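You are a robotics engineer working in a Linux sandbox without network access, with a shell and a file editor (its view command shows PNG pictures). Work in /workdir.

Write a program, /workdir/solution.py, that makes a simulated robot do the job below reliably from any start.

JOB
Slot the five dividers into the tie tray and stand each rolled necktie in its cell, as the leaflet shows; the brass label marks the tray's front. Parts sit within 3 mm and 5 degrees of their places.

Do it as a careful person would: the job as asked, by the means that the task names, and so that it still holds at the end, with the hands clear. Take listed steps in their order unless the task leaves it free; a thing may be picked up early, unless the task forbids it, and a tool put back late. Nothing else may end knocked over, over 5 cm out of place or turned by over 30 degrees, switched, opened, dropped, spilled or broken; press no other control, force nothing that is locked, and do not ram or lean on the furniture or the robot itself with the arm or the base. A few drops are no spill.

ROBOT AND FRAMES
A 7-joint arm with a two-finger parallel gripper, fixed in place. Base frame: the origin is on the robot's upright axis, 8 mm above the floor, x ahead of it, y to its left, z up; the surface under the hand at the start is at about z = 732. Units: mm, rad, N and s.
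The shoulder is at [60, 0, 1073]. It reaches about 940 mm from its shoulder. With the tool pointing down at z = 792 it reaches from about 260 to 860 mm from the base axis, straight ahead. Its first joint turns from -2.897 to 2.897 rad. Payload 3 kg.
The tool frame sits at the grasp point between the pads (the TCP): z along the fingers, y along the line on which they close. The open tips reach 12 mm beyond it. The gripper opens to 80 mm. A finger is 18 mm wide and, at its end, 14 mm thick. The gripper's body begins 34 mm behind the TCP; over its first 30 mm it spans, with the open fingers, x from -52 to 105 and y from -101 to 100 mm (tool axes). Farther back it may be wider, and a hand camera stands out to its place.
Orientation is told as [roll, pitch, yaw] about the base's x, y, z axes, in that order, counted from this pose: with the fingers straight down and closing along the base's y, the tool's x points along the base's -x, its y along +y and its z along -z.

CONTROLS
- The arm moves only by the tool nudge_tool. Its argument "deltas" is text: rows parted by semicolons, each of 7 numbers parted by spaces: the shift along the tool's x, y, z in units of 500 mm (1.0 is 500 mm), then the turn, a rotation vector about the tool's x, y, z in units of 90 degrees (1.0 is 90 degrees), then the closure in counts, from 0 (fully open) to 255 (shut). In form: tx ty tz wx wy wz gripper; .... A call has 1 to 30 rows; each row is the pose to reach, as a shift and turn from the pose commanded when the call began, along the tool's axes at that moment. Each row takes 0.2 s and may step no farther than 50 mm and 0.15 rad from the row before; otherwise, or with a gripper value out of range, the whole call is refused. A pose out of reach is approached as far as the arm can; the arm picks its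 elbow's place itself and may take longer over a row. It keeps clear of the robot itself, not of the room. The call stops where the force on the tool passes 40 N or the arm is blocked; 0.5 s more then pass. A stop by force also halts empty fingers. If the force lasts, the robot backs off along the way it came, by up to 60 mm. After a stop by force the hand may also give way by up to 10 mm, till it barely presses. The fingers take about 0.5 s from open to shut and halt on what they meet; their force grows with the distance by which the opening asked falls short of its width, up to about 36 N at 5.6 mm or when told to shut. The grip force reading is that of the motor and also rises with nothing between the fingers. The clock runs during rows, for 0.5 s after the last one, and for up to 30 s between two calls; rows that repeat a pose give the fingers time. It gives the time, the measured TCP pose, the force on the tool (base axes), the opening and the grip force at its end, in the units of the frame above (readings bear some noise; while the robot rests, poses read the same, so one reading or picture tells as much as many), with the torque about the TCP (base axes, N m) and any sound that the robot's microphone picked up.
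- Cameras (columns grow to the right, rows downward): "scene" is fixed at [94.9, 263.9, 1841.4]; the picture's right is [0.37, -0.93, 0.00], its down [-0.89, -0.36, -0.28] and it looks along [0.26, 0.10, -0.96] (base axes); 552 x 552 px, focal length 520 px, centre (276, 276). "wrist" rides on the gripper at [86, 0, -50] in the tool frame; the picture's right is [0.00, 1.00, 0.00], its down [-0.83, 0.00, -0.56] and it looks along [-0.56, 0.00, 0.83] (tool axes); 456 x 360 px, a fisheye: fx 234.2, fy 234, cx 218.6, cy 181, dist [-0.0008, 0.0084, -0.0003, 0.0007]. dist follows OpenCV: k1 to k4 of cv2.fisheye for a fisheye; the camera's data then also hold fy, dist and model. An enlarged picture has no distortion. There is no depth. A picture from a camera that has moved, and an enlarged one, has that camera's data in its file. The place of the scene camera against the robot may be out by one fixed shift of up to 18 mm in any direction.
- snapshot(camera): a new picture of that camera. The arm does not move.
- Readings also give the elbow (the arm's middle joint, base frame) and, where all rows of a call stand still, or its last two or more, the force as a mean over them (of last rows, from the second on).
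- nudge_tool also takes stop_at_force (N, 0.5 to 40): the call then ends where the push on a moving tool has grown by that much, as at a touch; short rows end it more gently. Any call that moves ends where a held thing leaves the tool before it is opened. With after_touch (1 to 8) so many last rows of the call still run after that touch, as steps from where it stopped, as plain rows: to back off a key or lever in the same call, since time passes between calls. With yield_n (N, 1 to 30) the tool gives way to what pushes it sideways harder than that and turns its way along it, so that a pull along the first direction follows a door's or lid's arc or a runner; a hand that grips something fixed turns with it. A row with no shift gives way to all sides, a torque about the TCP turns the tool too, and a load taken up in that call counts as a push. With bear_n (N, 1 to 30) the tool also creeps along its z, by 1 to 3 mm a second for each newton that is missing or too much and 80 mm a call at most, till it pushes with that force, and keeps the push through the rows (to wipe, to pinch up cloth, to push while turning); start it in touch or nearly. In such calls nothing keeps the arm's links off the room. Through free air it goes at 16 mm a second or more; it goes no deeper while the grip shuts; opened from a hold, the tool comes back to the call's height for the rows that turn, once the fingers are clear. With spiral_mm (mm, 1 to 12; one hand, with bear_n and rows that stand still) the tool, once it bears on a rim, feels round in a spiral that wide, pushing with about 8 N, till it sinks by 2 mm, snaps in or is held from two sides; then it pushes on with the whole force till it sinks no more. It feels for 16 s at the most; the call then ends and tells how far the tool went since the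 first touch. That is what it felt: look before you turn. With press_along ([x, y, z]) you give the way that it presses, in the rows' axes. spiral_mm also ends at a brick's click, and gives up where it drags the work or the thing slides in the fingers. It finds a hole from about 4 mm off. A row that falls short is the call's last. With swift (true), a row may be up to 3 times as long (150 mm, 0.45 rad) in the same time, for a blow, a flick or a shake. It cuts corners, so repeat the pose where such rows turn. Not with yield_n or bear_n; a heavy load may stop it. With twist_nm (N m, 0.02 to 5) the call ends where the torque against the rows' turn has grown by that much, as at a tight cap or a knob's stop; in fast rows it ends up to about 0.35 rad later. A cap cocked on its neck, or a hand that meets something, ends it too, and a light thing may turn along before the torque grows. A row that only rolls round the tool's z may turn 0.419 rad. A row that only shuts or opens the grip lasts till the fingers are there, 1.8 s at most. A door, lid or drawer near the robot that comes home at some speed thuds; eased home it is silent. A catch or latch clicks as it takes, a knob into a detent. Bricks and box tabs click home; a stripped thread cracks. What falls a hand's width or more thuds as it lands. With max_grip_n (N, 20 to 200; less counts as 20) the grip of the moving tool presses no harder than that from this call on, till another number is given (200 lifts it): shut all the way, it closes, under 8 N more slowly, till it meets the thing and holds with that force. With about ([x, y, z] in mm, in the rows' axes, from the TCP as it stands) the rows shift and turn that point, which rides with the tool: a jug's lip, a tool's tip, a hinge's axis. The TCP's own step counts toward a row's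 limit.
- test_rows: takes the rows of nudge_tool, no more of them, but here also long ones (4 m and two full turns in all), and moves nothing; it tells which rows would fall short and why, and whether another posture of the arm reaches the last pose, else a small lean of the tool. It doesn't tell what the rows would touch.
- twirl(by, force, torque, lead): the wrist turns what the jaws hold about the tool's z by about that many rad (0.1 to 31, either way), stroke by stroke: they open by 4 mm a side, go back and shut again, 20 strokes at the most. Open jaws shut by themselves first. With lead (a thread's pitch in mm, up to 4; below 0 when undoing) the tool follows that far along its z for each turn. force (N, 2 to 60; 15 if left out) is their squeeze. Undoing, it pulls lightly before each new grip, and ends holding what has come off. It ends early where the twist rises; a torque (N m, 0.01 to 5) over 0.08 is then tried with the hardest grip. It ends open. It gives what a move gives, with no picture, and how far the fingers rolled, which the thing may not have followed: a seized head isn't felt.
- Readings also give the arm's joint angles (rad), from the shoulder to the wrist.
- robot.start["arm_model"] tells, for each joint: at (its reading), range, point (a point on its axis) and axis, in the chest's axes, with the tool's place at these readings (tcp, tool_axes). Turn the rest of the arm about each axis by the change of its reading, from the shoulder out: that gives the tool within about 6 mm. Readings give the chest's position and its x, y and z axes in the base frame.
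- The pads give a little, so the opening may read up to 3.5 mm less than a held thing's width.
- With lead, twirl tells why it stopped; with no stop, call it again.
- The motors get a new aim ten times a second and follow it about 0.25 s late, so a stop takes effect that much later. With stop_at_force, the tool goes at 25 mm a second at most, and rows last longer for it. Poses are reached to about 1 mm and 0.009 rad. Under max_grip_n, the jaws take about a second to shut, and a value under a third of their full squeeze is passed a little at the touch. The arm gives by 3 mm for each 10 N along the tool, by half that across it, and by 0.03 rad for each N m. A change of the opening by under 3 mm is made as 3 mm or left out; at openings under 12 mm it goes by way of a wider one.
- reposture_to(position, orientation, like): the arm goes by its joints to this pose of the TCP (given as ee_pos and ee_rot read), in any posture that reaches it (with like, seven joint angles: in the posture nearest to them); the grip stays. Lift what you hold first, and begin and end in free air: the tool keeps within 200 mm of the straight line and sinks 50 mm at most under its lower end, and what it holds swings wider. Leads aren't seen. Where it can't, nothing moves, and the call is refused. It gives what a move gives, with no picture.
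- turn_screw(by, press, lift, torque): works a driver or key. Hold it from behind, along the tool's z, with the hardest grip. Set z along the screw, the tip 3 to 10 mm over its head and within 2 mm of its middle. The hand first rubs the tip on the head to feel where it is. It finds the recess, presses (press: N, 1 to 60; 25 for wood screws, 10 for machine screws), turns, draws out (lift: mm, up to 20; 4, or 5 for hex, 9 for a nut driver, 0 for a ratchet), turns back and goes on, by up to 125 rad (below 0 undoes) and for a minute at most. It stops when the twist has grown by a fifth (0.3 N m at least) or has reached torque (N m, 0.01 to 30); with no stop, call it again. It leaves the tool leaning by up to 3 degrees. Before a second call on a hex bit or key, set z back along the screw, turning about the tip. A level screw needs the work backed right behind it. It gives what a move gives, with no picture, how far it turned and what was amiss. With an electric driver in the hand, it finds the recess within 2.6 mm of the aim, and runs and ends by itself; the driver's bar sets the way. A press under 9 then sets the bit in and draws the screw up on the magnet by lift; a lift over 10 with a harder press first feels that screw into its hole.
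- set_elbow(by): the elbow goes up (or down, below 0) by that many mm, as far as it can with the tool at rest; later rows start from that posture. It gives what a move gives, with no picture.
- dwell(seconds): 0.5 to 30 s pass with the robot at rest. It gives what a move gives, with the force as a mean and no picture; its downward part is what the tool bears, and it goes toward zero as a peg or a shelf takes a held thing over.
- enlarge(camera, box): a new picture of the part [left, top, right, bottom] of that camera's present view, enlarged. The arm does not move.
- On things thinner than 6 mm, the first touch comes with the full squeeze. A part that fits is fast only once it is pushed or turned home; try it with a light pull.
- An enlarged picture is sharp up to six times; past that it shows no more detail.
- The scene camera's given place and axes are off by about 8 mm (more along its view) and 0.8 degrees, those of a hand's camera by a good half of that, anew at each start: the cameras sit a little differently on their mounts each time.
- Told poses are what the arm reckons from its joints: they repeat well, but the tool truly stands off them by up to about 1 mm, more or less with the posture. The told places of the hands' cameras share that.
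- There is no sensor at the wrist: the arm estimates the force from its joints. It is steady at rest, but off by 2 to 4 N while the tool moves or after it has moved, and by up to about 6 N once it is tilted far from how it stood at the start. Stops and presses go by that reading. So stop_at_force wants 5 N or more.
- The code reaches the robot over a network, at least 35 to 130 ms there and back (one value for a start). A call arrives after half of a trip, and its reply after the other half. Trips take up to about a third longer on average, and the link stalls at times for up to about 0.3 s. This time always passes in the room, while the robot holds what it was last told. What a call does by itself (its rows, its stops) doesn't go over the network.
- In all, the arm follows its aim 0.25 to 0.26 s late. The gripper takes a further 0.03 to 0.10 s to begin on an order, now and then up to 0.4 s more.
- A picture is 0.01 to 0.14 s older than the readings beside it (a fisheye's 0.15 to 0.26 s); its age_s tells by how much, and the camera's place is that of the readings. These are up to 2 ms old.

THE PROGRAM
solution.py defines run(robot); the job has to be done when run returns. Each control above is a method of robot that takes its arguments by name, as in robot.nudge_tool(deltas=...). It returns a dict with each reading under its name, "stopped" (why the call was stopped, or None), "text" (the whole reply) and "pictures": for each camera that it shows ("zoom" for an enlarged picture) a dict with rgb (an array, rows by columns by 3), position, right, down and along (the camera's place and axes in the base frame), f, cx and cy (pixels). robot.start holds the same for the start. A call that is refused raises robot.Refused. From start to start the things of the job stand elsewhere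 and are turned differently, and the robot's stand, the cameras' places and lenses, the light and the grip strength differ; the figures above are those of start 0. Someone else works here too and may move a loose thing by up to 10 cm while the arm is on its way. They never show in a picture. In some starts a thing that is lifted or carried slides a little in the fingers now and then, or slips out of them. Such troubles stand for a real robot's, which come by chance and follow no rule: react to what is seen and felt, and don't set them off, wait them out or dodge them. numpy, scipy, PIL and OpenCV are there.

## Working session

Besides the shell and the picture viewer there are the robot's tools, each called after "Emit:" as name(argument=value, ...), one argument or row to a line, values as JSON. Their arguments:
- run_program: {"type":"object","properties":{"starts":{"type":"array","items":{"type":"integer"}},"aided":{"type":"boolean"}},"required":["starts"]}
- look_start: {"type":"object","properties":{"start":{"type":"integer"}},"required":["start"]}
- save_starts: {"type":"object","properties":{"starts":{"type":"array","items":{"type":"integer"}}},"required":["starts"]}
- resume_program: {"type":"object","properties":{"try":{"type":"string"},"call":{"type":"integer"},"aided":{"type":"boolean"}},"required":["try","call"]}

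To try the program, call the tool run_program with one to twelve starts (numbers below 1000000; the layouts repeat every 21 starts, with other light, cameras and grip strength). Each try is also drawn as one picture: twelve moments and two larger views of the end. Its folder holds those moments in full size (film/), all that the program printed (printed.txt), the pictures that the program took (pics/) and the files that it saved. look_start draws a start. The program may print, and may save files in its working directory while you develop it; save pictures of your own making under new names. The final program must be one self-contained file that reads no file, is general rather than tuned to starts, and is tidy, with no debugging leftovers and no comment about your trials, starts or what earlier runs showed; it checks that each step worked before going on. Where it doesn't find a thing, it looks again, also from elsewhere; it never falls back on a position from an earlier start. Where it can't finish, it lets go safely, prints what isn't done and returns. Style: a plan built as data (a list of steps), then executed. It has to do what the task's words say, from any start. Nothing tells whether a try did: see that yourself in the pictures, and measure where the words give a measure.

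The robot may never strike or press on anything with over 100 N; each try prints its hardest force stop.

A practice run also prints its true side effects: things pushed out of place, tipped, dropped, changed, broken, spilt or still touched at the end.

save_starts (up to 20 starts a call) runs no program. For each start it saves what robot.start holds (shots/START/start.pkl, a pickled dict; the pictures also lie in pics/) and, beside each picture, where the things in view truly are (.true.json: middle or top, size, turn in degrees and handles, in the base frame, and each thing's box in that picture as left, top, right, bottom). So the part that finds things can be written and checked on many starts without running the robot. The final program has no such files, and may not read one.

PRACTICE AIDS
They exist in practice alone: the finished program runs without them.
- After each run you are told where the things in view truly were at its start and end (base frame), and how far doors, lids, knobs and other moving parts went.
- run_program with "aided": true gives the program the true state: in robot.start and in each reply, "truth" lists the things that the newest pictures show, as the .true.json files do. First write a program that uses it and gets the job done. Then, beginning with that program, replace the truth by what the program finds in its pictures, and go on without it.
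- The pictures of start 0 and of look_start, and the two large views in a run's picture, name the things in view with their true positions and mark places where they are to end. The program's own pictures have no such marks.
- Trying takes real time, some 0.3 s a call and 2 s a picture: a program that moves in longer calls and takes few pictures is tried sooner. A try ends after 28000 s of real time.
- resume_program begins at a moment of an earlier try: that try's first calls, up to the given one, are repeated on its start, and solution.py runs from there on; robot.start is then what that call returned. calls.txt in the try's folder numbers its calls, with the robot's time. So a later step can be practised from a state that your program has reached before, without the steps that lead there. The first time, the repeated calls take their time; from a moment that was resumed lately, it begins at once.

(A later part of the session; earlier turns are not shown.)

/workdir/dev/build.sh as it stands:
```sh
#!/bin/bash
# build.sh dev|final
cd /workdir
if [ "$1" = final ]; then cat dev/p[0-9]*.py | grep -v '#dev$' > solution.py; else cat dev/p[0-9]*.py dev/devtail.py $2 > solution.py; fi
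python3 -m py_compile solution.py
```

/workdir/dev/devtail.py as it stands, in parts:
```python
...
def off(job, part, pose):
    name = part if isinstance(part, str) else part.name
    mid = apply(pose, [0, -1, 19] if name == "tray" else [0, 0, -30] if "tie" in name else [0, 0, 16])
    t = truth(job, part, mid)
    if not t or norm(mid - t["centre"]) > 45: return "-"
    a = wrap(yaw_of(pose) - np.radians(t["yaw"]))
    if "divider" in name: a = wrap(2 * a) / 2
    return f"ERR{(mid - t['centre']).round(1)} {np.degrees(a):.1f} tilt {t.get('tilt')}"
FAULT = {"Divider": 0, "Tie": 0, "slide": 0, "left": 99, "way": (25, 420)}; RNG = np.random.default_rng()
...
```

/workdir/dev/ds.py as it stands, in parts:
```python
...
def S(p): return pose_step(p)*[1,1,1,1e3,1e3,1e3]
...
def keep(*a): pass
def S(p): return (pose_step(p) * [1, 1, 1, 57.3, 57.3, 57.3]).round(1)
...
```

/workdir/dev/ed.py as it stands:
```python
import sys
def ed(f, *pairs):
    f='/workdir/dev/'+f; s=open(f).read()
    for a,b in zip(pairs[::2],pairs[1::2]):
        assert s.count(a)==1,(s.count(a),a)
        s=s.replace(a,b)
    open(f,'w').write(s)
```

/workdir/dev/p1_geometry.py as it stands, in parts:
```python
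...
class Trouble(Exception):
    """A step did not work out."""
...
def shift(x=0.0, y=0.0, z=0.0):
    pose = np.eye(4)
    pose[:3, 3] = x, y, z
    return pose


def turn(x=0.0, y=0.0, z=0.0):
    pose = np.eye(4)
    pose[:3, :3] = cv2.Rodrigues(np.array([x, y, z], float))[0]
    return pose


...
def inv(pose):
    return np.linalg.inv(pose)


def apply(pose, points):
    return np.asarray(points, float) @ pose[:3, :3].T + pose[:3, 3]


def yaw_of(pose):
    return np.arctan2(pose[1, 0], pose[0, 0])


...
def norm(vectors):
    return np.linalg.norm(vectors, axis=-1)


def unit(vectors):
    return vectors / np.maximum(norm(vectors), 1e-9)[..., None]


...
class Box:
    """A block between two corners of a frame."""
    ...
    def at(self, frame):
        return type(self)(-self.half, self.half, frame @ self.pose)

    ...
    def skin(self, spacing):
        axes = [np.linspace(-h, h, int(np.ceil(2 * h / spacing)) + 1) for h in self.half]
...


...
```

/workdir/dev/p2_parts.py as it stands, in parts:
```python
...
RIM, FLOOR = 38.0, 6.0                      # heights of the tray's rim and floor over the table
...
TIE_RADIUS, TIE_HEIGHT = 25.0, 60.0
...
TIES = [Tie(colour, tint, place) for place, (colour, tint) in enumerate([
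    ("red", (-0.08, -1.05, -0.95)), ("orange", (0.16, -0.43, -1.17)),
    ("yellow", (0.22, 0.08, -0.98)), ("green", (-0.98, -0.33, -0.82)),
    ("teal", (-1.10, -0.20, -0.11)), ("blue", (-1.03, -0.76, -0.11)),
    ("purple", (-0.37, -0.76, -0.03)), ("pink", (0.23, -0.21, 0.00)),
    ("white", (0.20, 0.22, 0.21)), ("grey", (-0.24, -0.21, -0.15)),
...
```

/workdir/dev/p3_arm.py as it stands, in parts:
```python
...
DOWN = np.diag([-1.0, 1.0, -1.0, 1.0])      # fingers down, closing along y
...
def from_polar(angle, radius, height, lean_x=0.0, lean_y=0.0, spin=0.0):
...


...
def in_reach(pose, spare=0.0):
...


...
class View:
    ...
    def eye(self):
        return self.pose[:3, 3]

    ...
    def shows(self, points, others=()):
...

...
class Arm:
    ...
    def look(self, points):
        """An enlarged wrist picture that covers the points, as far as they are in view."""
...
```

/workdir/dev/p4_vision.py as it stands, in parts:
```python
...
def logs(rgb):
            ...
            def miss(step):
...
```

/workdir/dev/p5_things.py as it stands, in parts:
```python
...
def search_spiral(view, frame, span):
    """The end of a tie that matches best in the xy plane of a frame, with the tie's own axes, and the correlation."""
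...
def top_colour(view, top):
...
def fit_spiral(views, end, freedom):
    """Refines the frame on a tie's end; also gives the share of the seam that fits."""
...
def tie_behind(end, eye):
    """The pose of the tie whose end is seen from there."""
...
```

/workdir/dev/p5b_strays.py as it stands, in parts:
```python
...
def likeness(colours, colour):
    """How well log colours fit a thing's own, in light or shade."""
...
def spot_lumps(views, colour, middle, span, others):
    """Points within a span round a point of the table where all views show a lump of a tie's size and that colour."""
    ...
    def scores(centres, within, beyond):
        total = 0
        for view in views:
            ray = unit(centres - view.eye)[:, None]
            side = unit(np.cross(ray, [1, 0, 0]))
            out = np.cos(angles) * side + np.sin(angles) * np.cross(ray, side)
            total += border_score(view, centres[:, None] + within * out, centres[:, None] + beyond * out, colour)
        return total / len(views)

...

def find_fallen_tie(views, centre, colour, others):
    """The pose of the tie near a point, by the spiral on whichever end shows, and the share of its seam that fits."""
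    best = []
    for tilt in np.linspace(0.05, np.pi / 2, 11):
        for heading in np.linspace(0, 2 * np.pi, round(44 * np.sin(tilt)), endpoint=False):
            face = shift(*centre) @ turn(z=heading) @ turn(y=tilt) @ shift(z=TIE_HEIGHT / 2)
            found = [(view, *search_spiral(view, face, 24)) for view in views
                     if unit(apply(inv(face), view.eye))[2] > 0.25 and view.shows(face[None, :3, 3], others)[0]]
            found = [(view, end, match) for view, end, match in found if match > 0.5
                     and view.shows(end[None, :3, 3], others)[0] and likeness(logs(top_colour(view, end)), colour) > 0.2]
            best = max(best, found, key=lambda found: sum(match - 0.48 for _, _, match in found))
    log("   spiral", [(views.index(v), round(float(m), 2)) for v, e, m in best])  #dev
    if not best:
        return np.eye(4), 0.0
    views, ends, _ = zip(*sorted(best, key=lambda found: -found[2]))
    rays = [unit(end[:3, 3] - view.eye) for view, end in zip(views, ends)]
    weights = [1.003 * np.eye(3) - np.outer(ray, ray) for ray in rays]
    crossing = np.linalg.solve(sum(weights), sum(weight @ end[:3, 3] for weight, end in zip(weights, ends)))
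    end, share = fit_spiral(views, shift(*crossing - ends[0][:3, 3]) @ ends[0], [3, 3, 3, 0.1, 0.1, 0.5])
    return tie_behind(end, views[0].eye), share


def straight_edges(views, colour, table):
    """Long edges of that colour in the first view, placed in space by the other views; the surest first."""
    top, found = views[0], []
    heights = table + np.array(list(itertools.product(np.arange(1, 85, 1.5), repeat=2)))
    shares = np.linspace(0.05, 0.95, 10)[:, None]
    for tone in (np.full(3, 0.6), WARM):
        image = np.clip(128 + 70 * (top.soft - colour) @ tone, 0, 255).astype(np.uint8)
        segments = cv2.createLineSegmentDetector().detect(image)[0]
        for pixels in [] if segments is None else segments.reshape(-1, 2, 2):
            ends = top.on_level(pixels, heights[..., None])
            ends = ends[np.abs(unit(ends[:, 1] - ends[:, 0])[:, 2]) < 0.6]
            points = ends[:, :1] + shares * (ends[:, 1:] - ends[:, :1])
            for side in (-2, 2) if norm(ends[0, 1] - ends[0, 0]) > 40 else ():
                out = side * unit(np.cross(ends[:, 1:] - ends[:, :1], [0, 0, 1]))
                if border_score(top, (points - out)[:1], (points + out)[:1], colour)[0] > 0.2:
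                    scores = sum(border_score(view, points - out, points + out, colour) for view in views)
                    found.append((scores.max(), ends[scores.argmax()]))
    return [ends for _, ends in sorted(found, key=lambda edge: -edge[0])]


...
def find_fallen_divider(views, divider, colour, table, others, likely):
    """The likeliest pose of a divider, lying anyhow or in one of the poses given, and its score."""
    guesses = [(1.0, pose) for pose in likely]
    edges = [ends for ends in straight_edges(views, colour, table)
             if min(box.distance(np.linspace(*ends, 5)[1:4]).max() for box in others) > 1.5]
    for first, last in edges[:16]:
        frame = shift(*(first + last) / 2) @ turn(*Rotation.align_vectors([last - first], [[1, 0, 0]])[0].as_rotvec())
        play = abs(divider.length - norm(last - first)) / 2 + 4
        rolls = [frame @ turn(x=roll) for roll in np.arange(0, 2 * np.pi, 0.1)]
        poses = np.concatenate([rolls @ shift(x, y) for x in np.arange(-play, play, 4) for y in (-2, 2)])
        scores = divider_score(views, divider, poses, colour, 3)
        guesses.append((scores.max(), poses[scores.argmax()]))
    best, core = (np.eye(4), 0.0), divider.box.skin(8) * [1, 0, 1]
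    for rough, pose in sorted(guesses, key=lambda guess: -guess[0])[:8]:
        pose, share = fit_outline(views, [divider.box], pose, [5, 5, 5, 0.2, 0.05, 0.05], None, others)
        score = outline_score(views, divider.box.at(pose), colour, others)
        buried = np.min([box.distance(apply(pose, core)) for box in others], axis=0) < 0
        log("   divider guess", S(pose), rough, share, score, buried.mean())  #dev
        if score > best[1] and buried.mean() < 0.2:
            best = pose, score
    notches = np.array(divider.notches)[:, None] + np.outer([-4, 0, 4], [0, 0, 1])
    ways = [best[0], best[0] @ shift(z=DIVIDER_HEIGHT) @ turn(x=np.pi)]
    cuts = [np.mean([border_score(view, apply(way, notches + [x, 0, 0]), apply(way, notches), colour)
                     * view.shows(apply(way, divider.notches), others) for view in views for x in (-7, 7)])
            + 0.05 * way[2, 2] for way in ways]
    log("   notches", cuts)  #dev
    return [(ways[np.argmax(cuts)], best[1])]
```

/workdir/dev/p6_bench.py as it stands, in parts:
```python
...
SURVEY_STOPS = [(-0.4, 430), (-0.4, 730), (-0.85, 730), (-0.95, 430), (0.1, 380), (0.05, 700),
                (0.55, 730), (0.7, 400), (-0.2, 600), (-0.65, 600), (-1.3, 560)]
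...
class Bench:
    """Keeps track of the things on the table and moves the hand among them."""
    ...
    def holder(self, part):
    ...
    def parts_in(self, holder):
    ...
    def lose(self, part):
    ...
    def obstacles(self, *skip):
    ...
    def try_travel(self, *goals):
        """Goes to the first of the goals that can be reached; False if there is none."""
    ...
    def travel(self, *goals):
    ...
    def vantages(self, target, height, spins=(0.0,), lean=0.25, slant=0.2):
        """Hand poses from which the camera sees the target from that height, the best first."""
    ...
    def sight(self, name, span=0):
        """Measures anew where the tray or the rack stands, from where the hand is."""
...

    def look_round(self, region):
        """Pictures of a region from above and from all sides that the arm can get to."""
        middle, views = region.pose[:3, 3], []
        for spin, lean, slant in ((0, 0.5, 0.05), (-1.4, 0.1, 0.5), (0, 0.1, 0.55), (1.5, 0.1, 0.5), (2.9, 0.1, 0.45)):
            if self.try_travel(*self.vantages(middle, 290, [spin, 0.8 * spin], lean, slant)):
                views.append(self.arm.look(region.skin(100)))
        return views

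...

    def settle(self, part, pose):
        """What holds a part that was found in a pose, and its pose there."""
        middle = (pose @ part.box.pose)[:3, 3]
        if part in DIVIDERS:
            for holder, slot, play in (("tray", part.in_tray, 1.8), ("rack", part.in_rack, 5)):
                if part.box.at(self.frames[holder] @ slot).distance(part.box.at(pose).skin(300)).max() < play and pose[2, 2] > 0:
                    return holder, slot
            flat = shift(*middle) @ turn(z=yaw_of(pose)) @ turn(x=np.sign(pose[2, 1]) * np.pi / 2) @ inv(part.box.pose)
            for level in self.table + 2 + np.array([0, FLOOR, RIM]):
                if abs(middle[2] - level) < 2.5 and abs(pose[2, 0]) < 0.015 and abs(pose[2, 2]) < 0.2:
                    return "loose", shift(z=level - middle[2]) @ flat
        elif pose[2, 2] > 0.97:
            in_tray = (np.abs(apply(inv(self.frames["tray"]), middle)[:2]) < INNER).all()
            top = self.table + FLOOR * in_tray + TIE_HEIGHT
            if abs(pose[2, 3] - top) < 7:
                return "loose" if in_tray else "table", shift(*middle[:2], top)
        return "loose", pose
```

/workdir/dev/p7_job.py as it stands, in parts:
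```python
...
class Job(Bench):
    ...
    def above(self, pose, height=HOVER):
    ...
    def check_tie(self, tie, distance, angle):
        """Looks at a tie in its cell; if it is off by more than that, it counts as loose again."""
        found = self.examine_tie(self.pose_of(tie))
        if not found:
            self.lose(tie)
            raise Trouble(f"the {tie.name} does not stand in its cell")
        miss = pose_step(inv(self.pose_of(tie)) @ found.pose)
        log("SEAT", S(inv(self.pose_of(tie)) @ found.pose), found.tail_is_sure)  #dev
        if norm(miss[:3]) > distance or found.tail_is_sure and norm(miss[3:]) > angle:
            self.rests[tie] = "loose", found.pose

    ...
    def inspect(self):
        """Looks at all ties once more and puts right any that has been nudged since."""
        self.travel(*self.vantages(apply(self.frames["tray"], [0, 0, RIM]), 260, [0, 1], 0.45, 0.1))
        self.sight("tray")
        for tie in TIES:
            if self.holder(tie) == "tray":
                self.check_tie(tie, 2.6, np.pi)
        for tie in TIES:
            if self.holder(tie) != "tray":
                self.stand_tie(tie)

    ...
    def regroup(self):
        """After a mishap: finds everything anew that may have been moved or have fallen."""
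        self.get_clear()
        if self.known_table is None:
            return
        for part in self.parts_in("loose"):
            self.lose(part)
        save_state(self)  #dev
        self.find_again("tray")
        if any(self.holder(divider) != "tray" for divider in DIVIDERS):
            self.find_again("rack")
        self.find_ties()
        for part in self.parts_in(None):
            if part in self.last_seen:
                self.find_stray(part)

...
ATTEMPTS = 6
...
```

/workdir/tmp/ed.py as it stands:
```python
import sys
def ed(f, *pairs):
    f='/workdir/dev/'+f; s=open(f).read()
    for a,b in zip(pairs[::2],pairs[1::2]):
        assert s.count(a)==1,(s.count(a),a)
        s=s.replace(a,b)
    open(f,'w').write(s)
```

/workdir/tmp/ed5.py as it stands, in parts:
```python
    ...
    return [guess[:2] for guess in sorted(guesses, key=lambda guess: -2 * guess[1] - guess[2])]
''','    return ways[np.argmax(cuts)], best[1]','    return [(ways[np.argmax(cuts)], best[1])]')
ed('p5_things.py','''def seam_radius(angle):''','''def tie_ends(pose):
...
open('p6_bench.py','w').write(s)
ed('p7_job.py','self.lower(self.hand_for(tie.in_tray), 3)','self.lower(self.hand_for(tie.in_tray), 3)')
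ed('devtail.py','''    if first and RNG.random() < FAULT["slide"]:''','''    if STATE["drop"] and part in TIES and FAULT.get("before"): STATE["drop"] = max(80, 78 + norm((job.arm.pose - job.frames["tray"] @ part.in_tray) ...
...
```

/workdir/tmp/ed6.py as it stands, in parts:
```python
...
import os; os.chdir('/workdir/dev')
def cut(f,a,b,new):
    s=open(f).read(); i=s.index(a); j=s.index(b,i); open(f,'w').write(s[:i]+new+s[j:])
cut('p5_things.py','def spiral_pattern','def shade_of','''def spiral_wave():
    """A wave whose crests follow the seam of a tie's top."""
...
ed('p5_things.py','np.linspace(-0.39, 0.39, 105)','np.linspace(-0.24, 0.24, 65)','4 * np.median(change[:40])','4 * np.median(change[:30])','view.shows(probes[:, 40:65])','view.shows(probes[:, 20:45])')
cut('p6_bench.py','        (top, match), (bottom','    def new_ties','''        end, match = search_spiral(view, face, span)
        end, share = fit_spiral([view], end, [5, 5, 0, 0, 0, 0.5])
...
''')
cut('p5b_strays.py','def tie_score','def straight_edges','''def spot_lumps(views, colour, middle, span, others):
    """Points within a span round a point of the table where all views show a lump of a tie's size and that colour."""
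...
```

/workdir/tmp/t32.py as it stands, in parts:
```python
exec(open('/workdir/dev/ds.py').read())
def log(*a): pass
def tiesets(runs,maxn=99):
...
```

View /workdir/tmp/a.png

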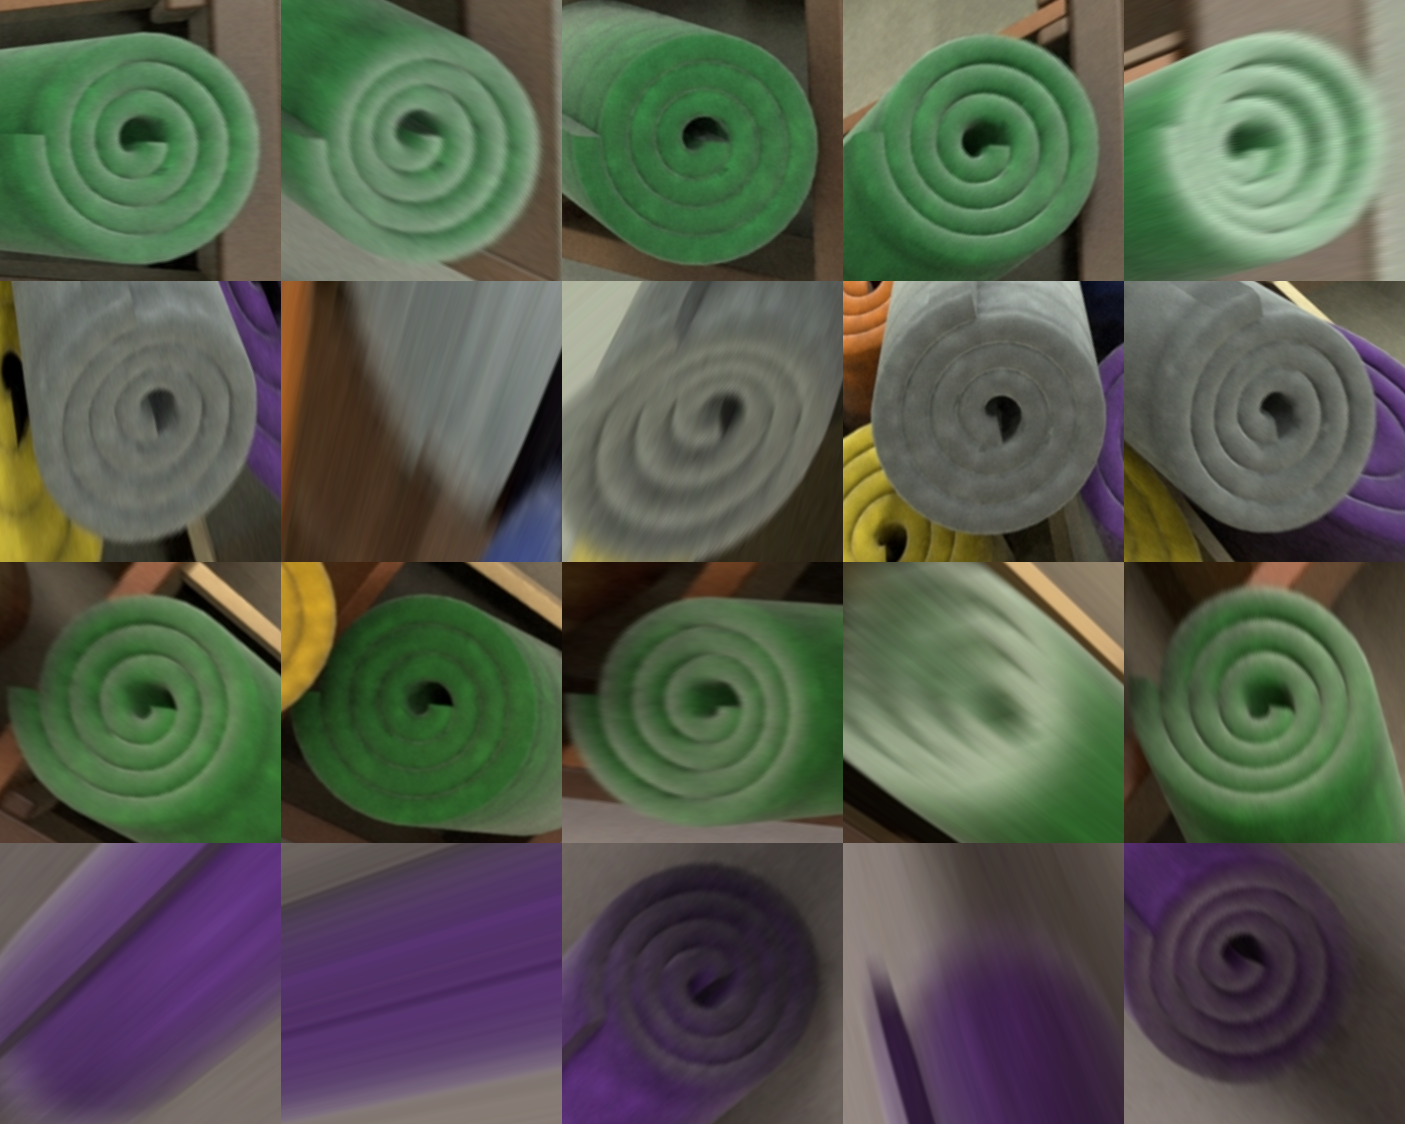

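```bash
cd /workdir; python3 - <<'E'
import sys; sys.path.insert(0,'dev')
from ed import ed
def cut(f,a,b,new):
    f='/workdir/dev/'+f; s=open(f).read(); i=s.index(a); j=s.index(b,i); open(f,'w').write(s[:i]+new+s[j:])
open('dev/ed.py','a').write('''def cut(f,a,b,new):
    f='/workdir/dev/'+f; s=open(f).read(); i=s.index(a); j=s.index(b,i); open(f,'w').write(s[:i]+new+s[j:])
''')
cut('p5b_strays.py','def find_fallen_tie','def straight_edges','''def join_ends(views, ends):
    """The pose of the tie whose end was roughly found in each view, and the share of its seam that fits."""
    rays = [unit(end[:3, 3] - view.eye) for view, end in zip(views, ends)]
    weights = [1.003 * np.eye(3) - np.outer(ray, ray) for ray in rays]
    crossing = np.linalg.solve(sum(weights), sum(weight @ end[:3, 3] for weight, end in zip(weights, ends)))
    end, share = fit_spiral(views, shift(*crossing - ends[0][:3, 3]) @ ends[0], [3, 3, 3, 0.1, 0.1, 0.5])
    return tie_behind(end, views[0].eye), share


def find_fallen_tie(views, centre, colour, others):
    """The pose of the tie near a point, by the spiral on whichever end shows; None if there is none."""
    guesses = []
    for tilt in np.linspace(0.05, np.pi / 2, 11):
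        for heading in np.linspace(0, 2 * np.pi, round(44 * np.sin(tilt)), endpoint=False):
            face = shift(*centre) @ turn(z=heading) @ turn(y=tilt) @ shift(z=TIE_HEIGHT / 2)
            found = [(*search_spiral(view, face, 24), view) for view in views if unit(apply(inv(face), view.eye))[2] > 0.25]
            for way in (-1, 1):
                alike = [(match, view, end) for end, match, view in sorted(found, key=lambda found: -found[1])
                         if match > 0.38 and way * end[:3, 2] @ face[:3, 2] > 0 and view.shows(end[None, :3, 3], others)[0]
                         and likeness(logs(top_colour(view, end)), colour) > 0.1]
                guesses += [list(zip(*alike))] if alike else []
    for matches, views, ends in sorted(guesses, key=lambda guess: -norm(np.square(guess[0])))[:8]:
        pose, share = join_ends(views, ends)
        log("   spiral", np.round(matches, 2), share, S(pose))  #dev
        if share > 0.72:
            return pose
    return None


''')
E
cat > tmp/t33.py <<'E'
exec(open('/workdir/tmp/t32.py').read().split("if __name__")[0])
import time
from multiprocessing import Pool
def one(a):
    r,name,colour,middle,span,others,t,views=a; out=[]
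    globals()['log']=lambda *a: out.append(' '.join(map(str,a[1:3]))[:34]) if 'spiral' in a[0] else None
    L=spot_lumps(views,colour,middle,span,others)
    if not L: return f'{r} {name} no lump'
    t0=time.time(); pose=find_fallen_tie(views,L[0],colour,others)
    if pose is None: return f'{r} {name} None {out}'
    mid=apply(pose,[0,0,-30])
    return ' '.join(map(str,(r,name[:6],'T',t.get('tilt'),t['yaw'],'| err',(mid-t['centre']).round(1),'tilt %.0f'%np.degrees(np.arccos(pose[2,2])),'yaw %.0f'%np.degrees(yaw_of(pose)),'t %.1f'%(time.time()-t0),out)))
A=[a for a in tiesets(sorted(glob.glob(sys.argv[1] if len(sys.argv)>1 else 'runs/02[4-5]_*')),2) if a[4]<100]
def g(i): return one(A[i])
for l in Pool(4).map(g,range(len(A))): print(l)
E
nproc; OMP_NUM_THREADS=1 python3 tmp/t33.py
```

```text
2
024_start203 grey t T 0 -53.0 | err [-20.6  -2.5   9. ] tilt 46 yaw -59 t 14.7 ['[0.42] 0.98']
024_start203 grey tie None []
024_start203 teal t T 0 -51.0 | err [-0.2  1.5 -1.5] tilt 0 yaw -55 t 15.1 ['[0.79 0.78 0.77 0.76 0.76] 0.936']
024_start203 purple T 0 -26.0 | err [ 0.2  1.  -1.2] tilt 0 yaw -28 t 16.3 ['[0.83 0.81 0.79 0.79 0.74] 0.986']
024_start203 teal t T 0 -51.0 | err [ 0.   1.5 -0.9] tilt 1 yaw -54 t 15.7 ['[0.83 0.81 0.79 0.78 0.75] 0.964']
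024_start203 purple T 0 -26.0 | err [ 0.3  1.  -1.1] tilt 0 yaw -29 t 16.3 ['[0.82 0.79 0.79 0.78 0.77] 0.904']
024_start7 red ti T 0 102.0 | err [-0.8 -0.3 -0.4] tilt 0 yaw 98 t 11.0 ['[0.85 0.85 0.76 0.75] 0.9375']
024_start7 red ti T 0 105.0 | err [-0.1 -0.2 -0.6] tilt 1 yaw 101 t 13.6 ['[0.85 0.81 0.81 0.77] 0.9775']
024_start7 white  T 0 125.0 | err [-0.7 -0.4 -0.8] tilt 1 yaw 118 t 15.3 ['[0.83 0.82 0.82 0.78 0.78] 0.994']
025_start2 red ti T 0 11.0 | err [-0.1 -1.2 -0.8] tilt 0 yaw 6 t 16.7 ['[0.84 0.82 0.82 0.8  0.78] 0.872']
025_start2 blue t T 0 -57.0 | err [-0.4 -1.9 -2. ] tilt 0 yaw -62 t 14.8 ['[0.83 0.79 0.79 0.74 0.74] 0.876']
025_start2 white  T 0 -93.0 | err [ 0.3 -1.3 -1.3] tilt 1 yaw -101 t 16.2 ['[0.78 0.78 0.75 0.73 0.7 ] 1.0']
025_start203 green  T 53 -131.0 | err [0.8 1.3 0.1] tilt 53 yaw -139 t 16.1 ['[0.65 0.63 0.53 0.48] 0.825']
025_start203 white  T 134 -121.0 | err [0.  0.6 0.5] tilt 134 yaw -102 t 14.3 ['[0.8  0.79 0.78 0.65] 0.93']
025_start203 grey t T 59 -39.0 | err [-1.   2.6 -0.4] tilt 61 yaw -17 t 14.0 ['[0.48 0.44 0.44 0.41] 0.645', '[0.53] 0.63', '[0.4  0.38] 0.48', '[0.43] 0.56', '[0.42] 0.82']
025_start224 orange T 0 -63.0 | err [-0.8  0.2 -0.8] tilt 0 yaw -69 t 16.1 ['[0.79 0.79 0.77 0.76 0.74] 0.998']
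025_start4 green  T 51 -107.0 | err [ 0.3 -0.4 -0.5] tilt 52 yaw -108 t 7.4 ['[0.76 0.54 0.52 0.47] 0.83']
025_start4 purple T 90 -62.0 | err [ 0.3  1.7 -1.8] tilt 90 yaw -62 t 7.0 ['[0.52] 0.82']
025_start4 purple T 90 -62.0 | err [-0.6  1.6 -0.4] tilt 92 yaw -65 t 7.2 ['[0.56] 0.81']
```

```bash
cd /workdir; python3 - <<'E'
import sys; sys.path.insert(0,'dev')
from ed import ed,cut
cut('p5b_strays.py','    for matches, views, ends in sorted(guesses','def straight_edges','''    for matches, views, ends in sorted(guesses, key=lambda guess: -norm(np.square(guess[0])))[:3]:
        pose, share = join_ends(views, ends)
        log("   spiral", np.round(matches, 2), share, S(pose))  #dev
        if norm(np.square(matches)) > 0.23 and share > 0.55:
            return pose
    return None


''')
ed('p5b_strays.py','''    """The likeliest pose of a divider, lying anyhow or in one of the poses given, and its score."""''','''    """The likeliest pose of a divider, lying anyhow or in one of the poses given, and how sure that is."""''',
'''    return [(ways[np.argmax(cuts)], best[1])]''','''    return ways[np.argmax(cuts)], best[1]''')
cut('p6_bench.py','    def look_round','    def settle','''    def look_round(self, middle, span):
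        """Pictures of a square of the table, from above and from all sides that the arm can get to."""
        region, views = Box((-span, -span, 0), (span, span, 50), shift(*middle[:2], self.table)), []
        for spin, lean, slant in ((0, 0.5, 0.05), (-1.4, 0.1, 0.5), (0, 0.1, 0.55), (1.5, 0.1, 0.5), (2.9, 0.1, 0.45)):
            if self.try_travel(*self.vantages(region.pose[:3, 3], 290, [spin, 0.8 * spin], lean, slant)):
                views.append(self.arm.look(region.skin(100)))
        if len(views) < 2:
            raise Trouble("the arm cannot look at that place from two sides")
        keep("stray", STATE["part"].name, self.tints[STATE["part"]] + self.table_colour, np.r_[middle[:2], self.table], span, [(type(b).__name__, b.half, b.pose) for b in self.obstacles()], dict(self.frames), STATE["truth"], *views)  #dev
        return views

    def seek_tie(self, colour, place):
        for lump in spot_lumps(self.look_round(place, 200), colour, np.r_[place, self.table], 200, self.obstacles()):
            views = self.look_round(lump, 56)
            for centre in spot_lumps(views, colour, np.r_[lump[:2], self.table], 40, self.obstacles())[:1]:
                pose = find_fallen_tie(views, centre, colour, self.obstacles())
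                if pose is not None:
                    return pose
        return None

    def seek_divider(self, divider, colour, place):
        likely = [self.frames["rack"] @ divider.in_rack, self.frames["tray"] @ divider.in_tray]
        pose, _ = find_fallen_divider(self.look_round(place, 200), divider, colour, self.table, self.obstacles(), likely)
        log("stray?", divider.name, _, S(pose), off(self, divider, pose))  #dev
        if not in_reach(self.above(pose @ divider.box.pose) @ DOWN):
            pass
        views = self.look_round(divider.box.at(pose).pose[:2, 3], 0.35 * divider.length + 35)
        pose, score = find_fallen_divider(views, divider, colour, self.table, self.obstacles(), likely + [pose])
        return pose if score > 0.3 else None

    def find_stray(self, part):
        """Looks for a part where it was last seen and then all over the table; a closer look has to confirm it."""
        places = [from_polar(self.ahead + angle, radius, 0)[:2, 3] for angle, radius in SURVEY_STOPS[:8]]
        last, colour = self.last_seen.get(part, places[0]), self.tints[part] + self.table_colour
        STATE["part"] = part  #dev
        for place in [last] + sorted(places, key=lambda place: norm(place - last)):
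            pose = self.seek_tie(colour, place) if part in TIES else self.seek_divider(part, colour, place)
            if pose is not None:
                log("stray", part.name, S(pose), off(self, part, pose))  #dev
                self.rests[part] = self.settle(part, pose)
                return
        raise Trouble(f"the {part.name} was not found")

''')
E
cat dev/p3_arm.py; cat dev/p2_parts.py
```

```text
# ---------------------------------------------------------------- the arm and its cameras

SHOULDER = np.array([60.0, 0.0, 1073.0])
DOWN = np.diag([-1.0, 1.0, -1.0, 1.0])      # fingers down, closing along y
SPIN_MIDDLE, SPIN_RANGE = 0.87, 2.5         # the hand's turn against the arm's direction
FULL_OPEN = 80.0
WRIST_RADIUS = 58.0


def bearing(point):
    return np.arctan2(point[1] - SHOULDER[1], point[0] - SHOULDER[0])


def to_polar(pose):
    """Bearing, radius, height, lean (two numbers) and spin of a tool pose, seen from the shoulder."""
    angle = bearing(pose[:3, 3])
    local = turn(z=-angle) @ pose @ DOWN
    lean = unit(np.cross([0, 0, 1], local[:3, 2])) * np.arccos(np.clip(local[2, 2], -1, 1))
    spin = SPIN_MIDDLE + wrap(yaw_of(turn(*-lean) @ local) - SPIN_MIDDLE)
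    return np.array([angle, norm(pose[:2, 3] - SHOULDER[:2]), pose[2, 3], lean[0], lean[1], spin])


def from_polar(angle, radius, height, lean_x=0.0, lean_y=0.0, spin=0.0):
    return (shift(*SHOULDER[:2]) @ turn(z=angle) @ shift(radius, 0, height)
            @ turn(lean_x, lean_y) @ turn(z=spin) @ DOWN)


def arc(origin, goal):
    """Poses that lead round the shoulder to the goal, starting and ending gently."""
    start, end = to_polar(origin), to_polar(goal)
    change = np.abs(end - start)
    length = norm([change[0] * max(start[1], end[1]), change[1], change[2]])
    angle = (abs((end - start)[[0, 5]].sum()) + norm(change[3:5])
             + change[0] * max(norm(start[3:5]), norm(end[3:5])))
    count = int(max(length / 40, angle / 0.135)) + 3
    speed = np.minimum(np.minimum(np.arange(count), np.arange(count)[::-1]) + 1, 3)
    return [from_polar(*(start + share * (end - start))) for share in np.cumsum(speed) / speed.sum()]


def wrist_of(pose):
    """Where the forearm ends: behind the tool and set off toward the shoulder."""
    along, back = pose[:3, 2], SHOULDER - pose[:3, 3]
    return pose[:3, 3] - 207.0 * along + 88.0 * unit(back - (back @ along) * along)


def reach_left(pose):
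    return 719.0 - norm(wrist_of(pose) - SHOULDER)


def in_reach(pose, spare=0.0):
    _, radius, _, _, inward_lean, spin = to_polar(pose)
    return reach_left(pose) > 3 and radius > 225 and inward_lean < 0.62 and abs(spin - SPIN_MIDDLE) < SPIN_RANGE - spare


def told_pose(picture):
    pose = shift(*picture["position"])
    axes = np.column_stack([picture["right"], picture["down"], picture["along"]])
    pose[:3, :3] = Rotation.from_matrix(axes).as_matrix()
    return pose


class View:
    """An undistorted picture with the place it was taken from."""

    def __init__(self, picture, correction, tool=None, blinds=()):
        self.rgb = np.asarray(picture["rgb"], np.float32)
        self.told = told_pose(picture)
        self.pose = self.told @ correction
        self.f = picture["f"]
        self.centre = np.array([picture["cx"], picture["cy"]]) - 0.5
        self.tool = tool
        self.blinds = list(blinds)
        self.blurred = {}

    @property
    def eye(self):
        return self.pose[:3, 3]

    def soft(self):
        return blur(logs(self.rgb), 0.8)

    def project(self, points):
        local = (points - self.eye) @ self.pose[:3, :3]
        return self.f * local[..., :2] / np.maximum(local[..., 2:], 1e-3) + self.centre

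    def inside(self, pixels):
        within = (pixels > 1) & (pixels < len(self.rgb) - 2)
        return within[..., 0] & within[..., 1]

    def shows(self, points, others=()):
        clear = self.inside(self.project(points))
        for box in [*others, *self.blinds]:
            clear &= ~box.hides(self.eye, points, 0.0)
        return clear

    def sample(self, pixels, image=None):
        grids = np.array_split(np.clip(pixels, -1e4, 1e4).astype(np.float32), len(pixels) // 30000 + 1)
        return np.concatenate([cv2.remap(self.rgb if image is None else image, grid, None, cv2.INTER_LINEAR,
                                         borderMode=cv2.BORDER_REPLICATE) for grid in grids])

    def on_level(self, pixels, height):
        flat = (np.asarray(pixels, float) - self.centre) / self.f
        rays = np.concatenate([flat, np.ones_like(flat[..., :1])], -1) @ self.pose[:3, :3].T
        return self.eye + rays * ((height - self.eye[2]) / np.minimum(rays[..., 2:], -0.2))

    def flatten(self, frame, half, cell):
        """The picture laid on the xy plane of a frame: colours, where they are valid, and the points."""
        points = apply(frame, square_grid(half, cell))
        pixels = self.project(points)
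        shrink = round(cell * self.f / norm(frame[:3, 3] - self.eye))
        if shrink not in self.blurred:
            self.blurred[shrink] = blur(self.rgb, 0.4 * max(shrink, 0.1))
        return self.sample(pixels, self.blurred[shrink]), self.shows(points), points


class Arm:
    """Moves the tool through poses of the base frame and takes pictures."""

    def __init__(self, robot):
        self.robot = robot
        self.reading = robot.start
        self.lens = robot.start["pictures"]["wrist"]
        self.aim = self.pose
        self.aim_readings = 3
        self.opening = FULL_OPEN
        self.mount = inv(self.pose) @ told_pose(self.lens)
        self.correction = np.eye(4)

    @property
    def pose(self):
        pose = shift(*self.reading["ee_pos"])
        pose[:3, :3] = Rotation.from_euler("xyz", self.reading["ee_rot"]).as_matrix()
        return pose @ DOWN

    @property
    def width(self):
        return self.reading["gripper_width"]

    def rows(self, poses):
        closure = round(255 * (1 - self.opening / FULL_OPEN))
        steps = np.array([pose_step(inv(self.aim) @ pose) for pose in poses])
        for before, rotation in zip(steps[:, 3:], steps[1:, 3:]):
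            rotation += unit(rotation) * 2 * np.pi * round((before - rotation) @ unit(rotation) / (2 * np.pi))
        steps /= np.repeat([500, np.pi / 2], 3)
        return "; ".join(" ".join(f"{v:.7f}" for v in step) + f" {closure}" for step in steps)

    def send(self, poses, free=True, **options):
        """Runs one row per pose; returns why the arm stopped early, or None."""
        for first in range(0, len(poses), 30):
            part = poses[first:first + 30]
            self.reading = self.robot.nudge_tool(deltas=self.rows(part), **options)
            miss = pose_step(inv(part[-1]) @ self.pose)
            short = "out of reach" in self.reading["text"] or norm(miss[:3]) > 14 or norm(miss[3:]) > 0.12
            if self.reading["stopped"] or short:
                self.aim, self.aim_readings = self.pose, 0
                return self.reading["stopped"] or "it fell short"
            self.aim = part[-1]
        if free:
            # Rows count from the commanded pose, which is not told: average it from the readings.
            self.aim_readings = min(self.aim_readings + 1, 12)
            self.aim = self.aim @ step_pose(pose_step(inv(self.aim) @ self.pose) / self.aim_readings)
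        return None

    def line(self, *goals, pace=25.0, **options):
        """Straight moves from goal to goal, at pace mm a row."""
        poses, here = [], self.aim
        for goal in goals:
            step = pose_step(inv(here) @ goal)
            count = int(max(norm(step[:3]) / pace, norm(step[3:]) / min(0.12, 0.03 * pace))) + 1
            poses += [here @ step_pose(step * (i + 1) / count) for i in range(count)]
            here = goal
        return self.send(poses + [here] * 2, **options)

    def can_follow(self, poses):
        sparse = poses[::-1][::len(poses) // 30 + 2][::-1]
        text = self.robot.test_rows(deltas=self.rows(sparse))["text"]
        if "fall short" in text: log("TEST", self.reading["joint angles"], to_polar(poses[0]), to_polar(poses[-1]), len(sparse), text[:600])  #dev
        return "fall short" not in text

    def raise_elbow(self):
        """Turns of the hand swing the elbow aside; this brings it back over the arm's line."""
        wrist, elbow = wrist_of(self.pose) - SHOULDER, self.reading["elbow"] - SHOULDER
        if abs(elbow @ unit(np.cross(wrist, [0, 0, 1]))) > 60:
            before = self.reading  #dev
            self.reading = self.robot.set_elbow(by=300)
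            log("  elbow", before["joint angles"], self.reading["joint angles"], self.reading["clock"] - before["clock"], S(inv(self.aim) @ self.pose))  #dev

    def jaws(self, opening):
        self.opening = opening
        self.send([self.aim] * 3, free=False, max_grip_n=60)      # any limit makes the jaws close gently

    @property
    def camera(self):
        """The wrist camera's true seat in the tool frame."""
        return self.mount @ self.correction

    def window(self, low, high):
        """An enlarged wrist picture between two corners, given as tangents of the angle off the camera's axis."""
        low, high = np.clip([low, high], (-1.3, -1.1), (1.3, 0.75))
        corners = np.array([[(x, y) for x in (low[0], high[0])] for y in (low[1], high[1])])
        pixels = unit(corners) * np.arctan(norm(corners))[..., None] * self.lens["f"] + [self.lens["cx"], self.lens["cy"]]
        size = np.array(self.lens["rgb"].shape[1::-1])
        first = np.clip(np.floor([pixels[:, 0, 0].max(), pixels[0, :, 1].max()]), 0, size - 12)
        last = np.clip(np.ceil([pixels[:, 1, 0].min(), pixels[1, :, 1].min()]), first + 12, size)
        picture = self.robot.enlarge(camera="wrist", box=[int(v) for v in (*first, *last)])["pictures"]["zoom"]
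        tool = told_pose(picture) @ inv(self.mount)
        return View(picture, self.correction, tool, placed(hand_boxes(self.width)[:5], tool))

    def look(self, points):
        """An enlarged wrist picture that covers the points, as far as they are in view."""
        local = apply(inv(self.pose @ self.camera), points).reshape(-1, 3)
        flat = local[:, :2] / np.maximum(local[:, 2:], 1)
        return self.window(flat.min(0), flat.max(0))


def hand_boxes(opening):
    """Finger tips, finger roots, body, the block on its back, the camera and the wrist (tool frame)."""
    gap = opening / 2
    boxes = [Box((-9.5, side * gap, -14), (9.5, side * (gap + 15), 12)) for side in (-1, 1)]
    boxes += [Box((-11, side * gap, -36), (11, side * (gap + 27), -14)) for side in (-1, 1)]
    return boxes + [Box((-26, -102, -105), (26, 102, -34)), Box((-52, -20, -105), (-26, 20, -55)),
                    Box((60, -20, -110), (107, 20, -32)), Drum((-60, -60, -290), (60, 60, -105))]


@functools.lru_cache
def hand_skin(opening):
    return np.concatenate([box.skin(min(0.6 * box.half.min() + 1, 22)) for box in hand_boxes(opening)])


def clearance(poses, skin, boxes):
    """For each pose, how far its skin points stay from the boxes (30 mm at most)."""
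    poses = np.array(poses)
    points = skin @ poses[:, :3, :3].transpose(0, 2, 1) + poses[:, None, :3, 3]
    least = np.full(points.shape[:2], 30.0)
    for box in boxes:
        span = np.abs(box.pose[:3, :3]) @ box.half + 30
        near = np.logical_and.reduce([np.abs(points[..., i] - box.pose[i, 3]) < span[i] for i in range(3)])
        least[near] = np.minimum(least[near], box.distance(points[near]))
    return least.min(1)


# ---------------------------------------------------------------- the kit

RIM, FLOOR = 38.0, 6.0                      # heights of the tray's rim and floor over the table
INNER = (134.0, 100.0)                      # half sizes of the tray's inside; its front is at -y
CELL = 68.0
DIVIDER_HEIGHT = 32.0
TIE_RADIUS, TIE_HEIGHT = 25.0, 60.0

# Weights on log colours that set a thing off from its ground.
DARK = np.array([2.0, -2.3, 0.0])           # the tray
WARM = np.array([2.0, 0.0, -2.0])           # the rack
PALE = np.array([1.3, 0.3, -0.7])           # the long dividers
RUDDY = np.array([2.6, -1.8, 0.0])          # the short dividers

SIDES = [turn(z=quarter * np.pi / 2) @ shift(INNER[quarter % 2]) for quarter in range(4)]
WALLS = [Box((0, -half, 0), (8, half, RIM), side) for side, half in zip(SIDES, [108, 142] * 2)]
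RIBS = [Box((-5, slot + way * 2.4, FLOOR), (0, slot + way * 6.4, RIM), side)
        for side, slots in zip(SIDES, [(-34, 34), (-68, 0, 68)] * 2) for slot in slots for way in (-1, 1)]
RACK = [box for side in (-1, 1) for box in (Box((side * 58, -117.5, 0), (side * 82, 117.5, 18)),
                                            Box((-58, side * 97, 0), (58, side * 117.5, 5)))]


class Divider:
    """Its frame lies in the middle of its lower edge, x along it."""

    def __init__(self, name, rack_y, slot):
        self.name = f"{name} divider"
        self.length, self.notches = ((267, [(-68, 0, 24), (0, 0, 24), (68, 0, 24)]) if "long" in name
                                     else (199, [(-34, 0, 8), (34, 0, 8)]))
        self.box = Box((-self.length / 2, -2, 0), (self.length / 2, 2, DIVIDER_HEIGHT))
        self.tone = PALE if "long" in name else RUDDY
        self.in_rack = shift(0, rack_y, 6)
        self.in_tray = shift(z=FLOOR) @ slot
        self.on_stand = shift(0 if "long" in name else 17)      # keeps its notches off the dividers below


DIVIDERS = [Divider("back long", 48, shift(y=34)),
            Divider("front long", 96, shift(y=-34)),
            Divider("left short", 0, shift(x=-68) @ turn(z=np.pi / 2)),
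            Divider("middle short", -48, turn(z=np.pi / 2)),
            Divider("right short", -96, shift(x=68) @ turn(z=np.pi / 2))]


class Tie:
    """Its frame lies in the middle of its top; its tint is the log of its colour over the table's."""

    def __init__(self, colour, tint, place):
        self.name, self.tint = f"{colour} tie", np.array(tint)
        self.box = Drum((-TIE_RADIUS, -TIE_RADIUS, -TIE_HEIGHT), (TIE_RADIUS, TIE_RADIUS, 0))
        self.in_tray = shift(CELL * (place % 4 - 1.5), CELL * (1 - place // 4), FLOOR + TIE_HEIGHT)


# As the leaflet shows them: row by row from the back, each row from the left, all tails to the left.
TIES = [Tie(colour, tint, place) for place, (colour, tint) in enumerate([
    ("red", (-0.08, -1.05, -0.95)), ("orange", (0.16, -0.43, -1.17)),
    ("yellow", (0.22, 0.08, -0.98)), ("green", (-0.98, -0.33, -0.82)),
    ("teal", (-1.10, -0.20, -0.11)), ("blue", (-1.03, -0.76, -0.11)),
    ("purple", (-0.37, -0.76, -0.03)), ("pink", (0.23, -0.21, 0.00)),
    ("white", (0.20, 0.22, 0.21)), ("grey", (-0.24, -0.21, -0.15)),
    ("brown", (-0.28, -0.62, -0.85))])]
```

```bash
cd /workdir; python3 - <<'E'
import sys; sys.path.insert(0,'dev')
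from ed import ed,cut
ed('p6_bench.py','''        if len(views) < 2:
            raise Trouble("the arm cannot look at that place from two sides")
''','',
'''        if not in_reach(self.above(pose @ divider.box.pose) @ DOWN):
            pass
''','')
ed('p5b_strays.py','return total / len(views)','return total / max(len(views), 2)',
'''    guesses = [(1.0, pose) for pose in likely]
''','''    if len(views) < 2:
        return likely[0], 0.0
    guesses = [(1.0, pose) for pose in likely]
''',
'best, core = (np.eye(4), 0.0),','best, core = (likely[0], 0.0),')
ed('p7_job.py','''        if norm(miss[:3]) > distance or found.tail_is_sure and norm(miss[3:]) > angle:''',
'''        if norm(miss[:3]) > distance or norm(miss[3:]) > (angle if found.tail_is_sure else 0.22):''',
'''        self.travel(*self.vantages(apply(self.frames["tray"], [0, 0, RIM]), 260, [0, 1], 0.45, 0.1))
        self.sight("tray")
        for tie in TIES:
            if self.holder(tie) == "tray":
                self.check_tie(tie, 2.6, np.pi)''',
'''        from_behind = yaw_of(self.frames["tray"]) - np.pi / 2 - self.ahead
        spins = from_behind + np.array([0, -0.4, 0.4, -0.8, 0.8, np.pi])
        self.travel(*self.vantages(apply(self.frames["tray"], [0, 0, RIM]), 280, spins, 0.1, 0.4))
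        self.sight("tray")
        for tie in TIES:
            if self.holder(tie) == "tray":
                self.check_tie(tie, 2.6, 0.08)''',
'''        """Looks at all ties once more and puts right any that has been nudged since."""''',
'''        """Looks at all ties from the tray's back, where their tails show best, and puts right any that is off."""''',
'''        for part in self.parts_in("loose"):
            self.lose(part)
''','''        for part in [] if self.held else self.parts_in("loose"):
            self.lose(part)
''')
E
cat > dev/cfg.py <<'E'
FAULT.update(Tie=0.5, left=4, before=(15, 200)); ATTEMPTS = 3
_fs = Bench.look_round
def _lim(self, *a):
    STATE["n"] = STATE.get("n", 0) + 1
    if STATE["n"] > 30: raise SystemExit
    return _fs(self, *a)
Bench.look_round = _lim
E
sed -i 's/    if __name__.*//' /dev/null; dev/build.sh dev dev/cfg.py; grep -n "pink" -A14 runs/025_start2/log.txt | grep -v TINT | tail -32 | cut -c1-150
```

```text
388-[769] style (0, 0, 12) 2
389-[770]   elbow [0.712, 0.464, -0.55, 2.014, 0.293, 0.953, -0.202] [0.51, 0.421, -0.335, 2.019, 0.171, 0.932, -0.117] 1.3 [ 0.1  0.2 -0.1  0.  -0.1 
390-[773]   tie 0.84 0.46 0.99 True ERR[-1.4 -1.1 -0.2] 1.9 tilt 0
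391-[774] style (0, 0, 12) 2
392-[781] held purple tie 49.7 ERR[-0.4 -0.1 -1.2] 3.0 tilt 1
393-[785] sight tray 0.97 0.99 [-0.3  0.1 -0.  -0.   0.   0. ] ERR[ 0.1 -1.7 -0.2] 0.1 tilt 0
394-[786]   slid? 0.74
395-[791] sight tray 0.96 0.96 [-0.3 -0.   0.  -0.   0.   0. ] ERR[-0.2 -1.6 -0.2] 0.1 tilt 0
396-[792]   tie 0.83 0.44 0.99 True ERR[-1.  -0.3 -0.2] -1.2 tilt 0
397-[792] SEAT [-2.2 -0.6  0.   0.   0.  -4.3] False
--
408:[812] == stand the pink tie in its cell
409-[812] style (0, 0, 12) 2
410-[812] style (0, 0, 12) 2
411-[815]   tie 0.8 0.44 1.0 True ERR[-0.1 -0.9 -0.2] -18.9 tilt 0
412-[817]   no tie at [604.82 651.25 802.78] 0.16 0.17
413-[817] style (0, 0, 12) 2
414:[824] held pink tie 49.4 ERR[-0.1 -0.7 -1.2] -18.8 tilt 0
415-[829] sight tray 0.96 0.99 [ 0.2 -0.1  0.   0.   0.   0. ] ERR[-0.2 -1.9 -0.2] 0.1 tilt 0
416-[830]   slid? 0.61
417-[835] sight tray 0.95 0.93 [-0.3  0.1  0.   0.   0.  -0. ] ERR[-0.3 -1.6 -0.2] 0.1 tilt 0
418-[836]   tie 0.81 0.42 0.99 True ERR[-0.7 -0.7 -0.2] -0.4 tilt 0
419-[836] SEAT [-1.1 -1.1  0.   0.  -0.  17.6] False
420-[836] == stand the white tie in its cell
421-[836] style (0, 0, 12) 2
422-[836] style (0, 0, 12) 2
423-[839]   tie 0.8 0.41 1.0 True ERR[-0.6 -0.2 -0.2] -0.7 tilt 0
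424-[840] style (0, 0, 12) 2
425-[845] held white tie 50.0 ERR[-0.5 -0.  -1.2] -0.6 tilt 0
426-[848] !! nudge_tool [407.8, 410.9, 899.3] [0.7, 1.2, 1.8] INJECTED thud
427-[848] TROUBLE the white tie has slipped out of the fingers
428-[849] LOST white tie [407.8 410.9 899.3]sed: couldn't edit /dev/null: not a regular file
```

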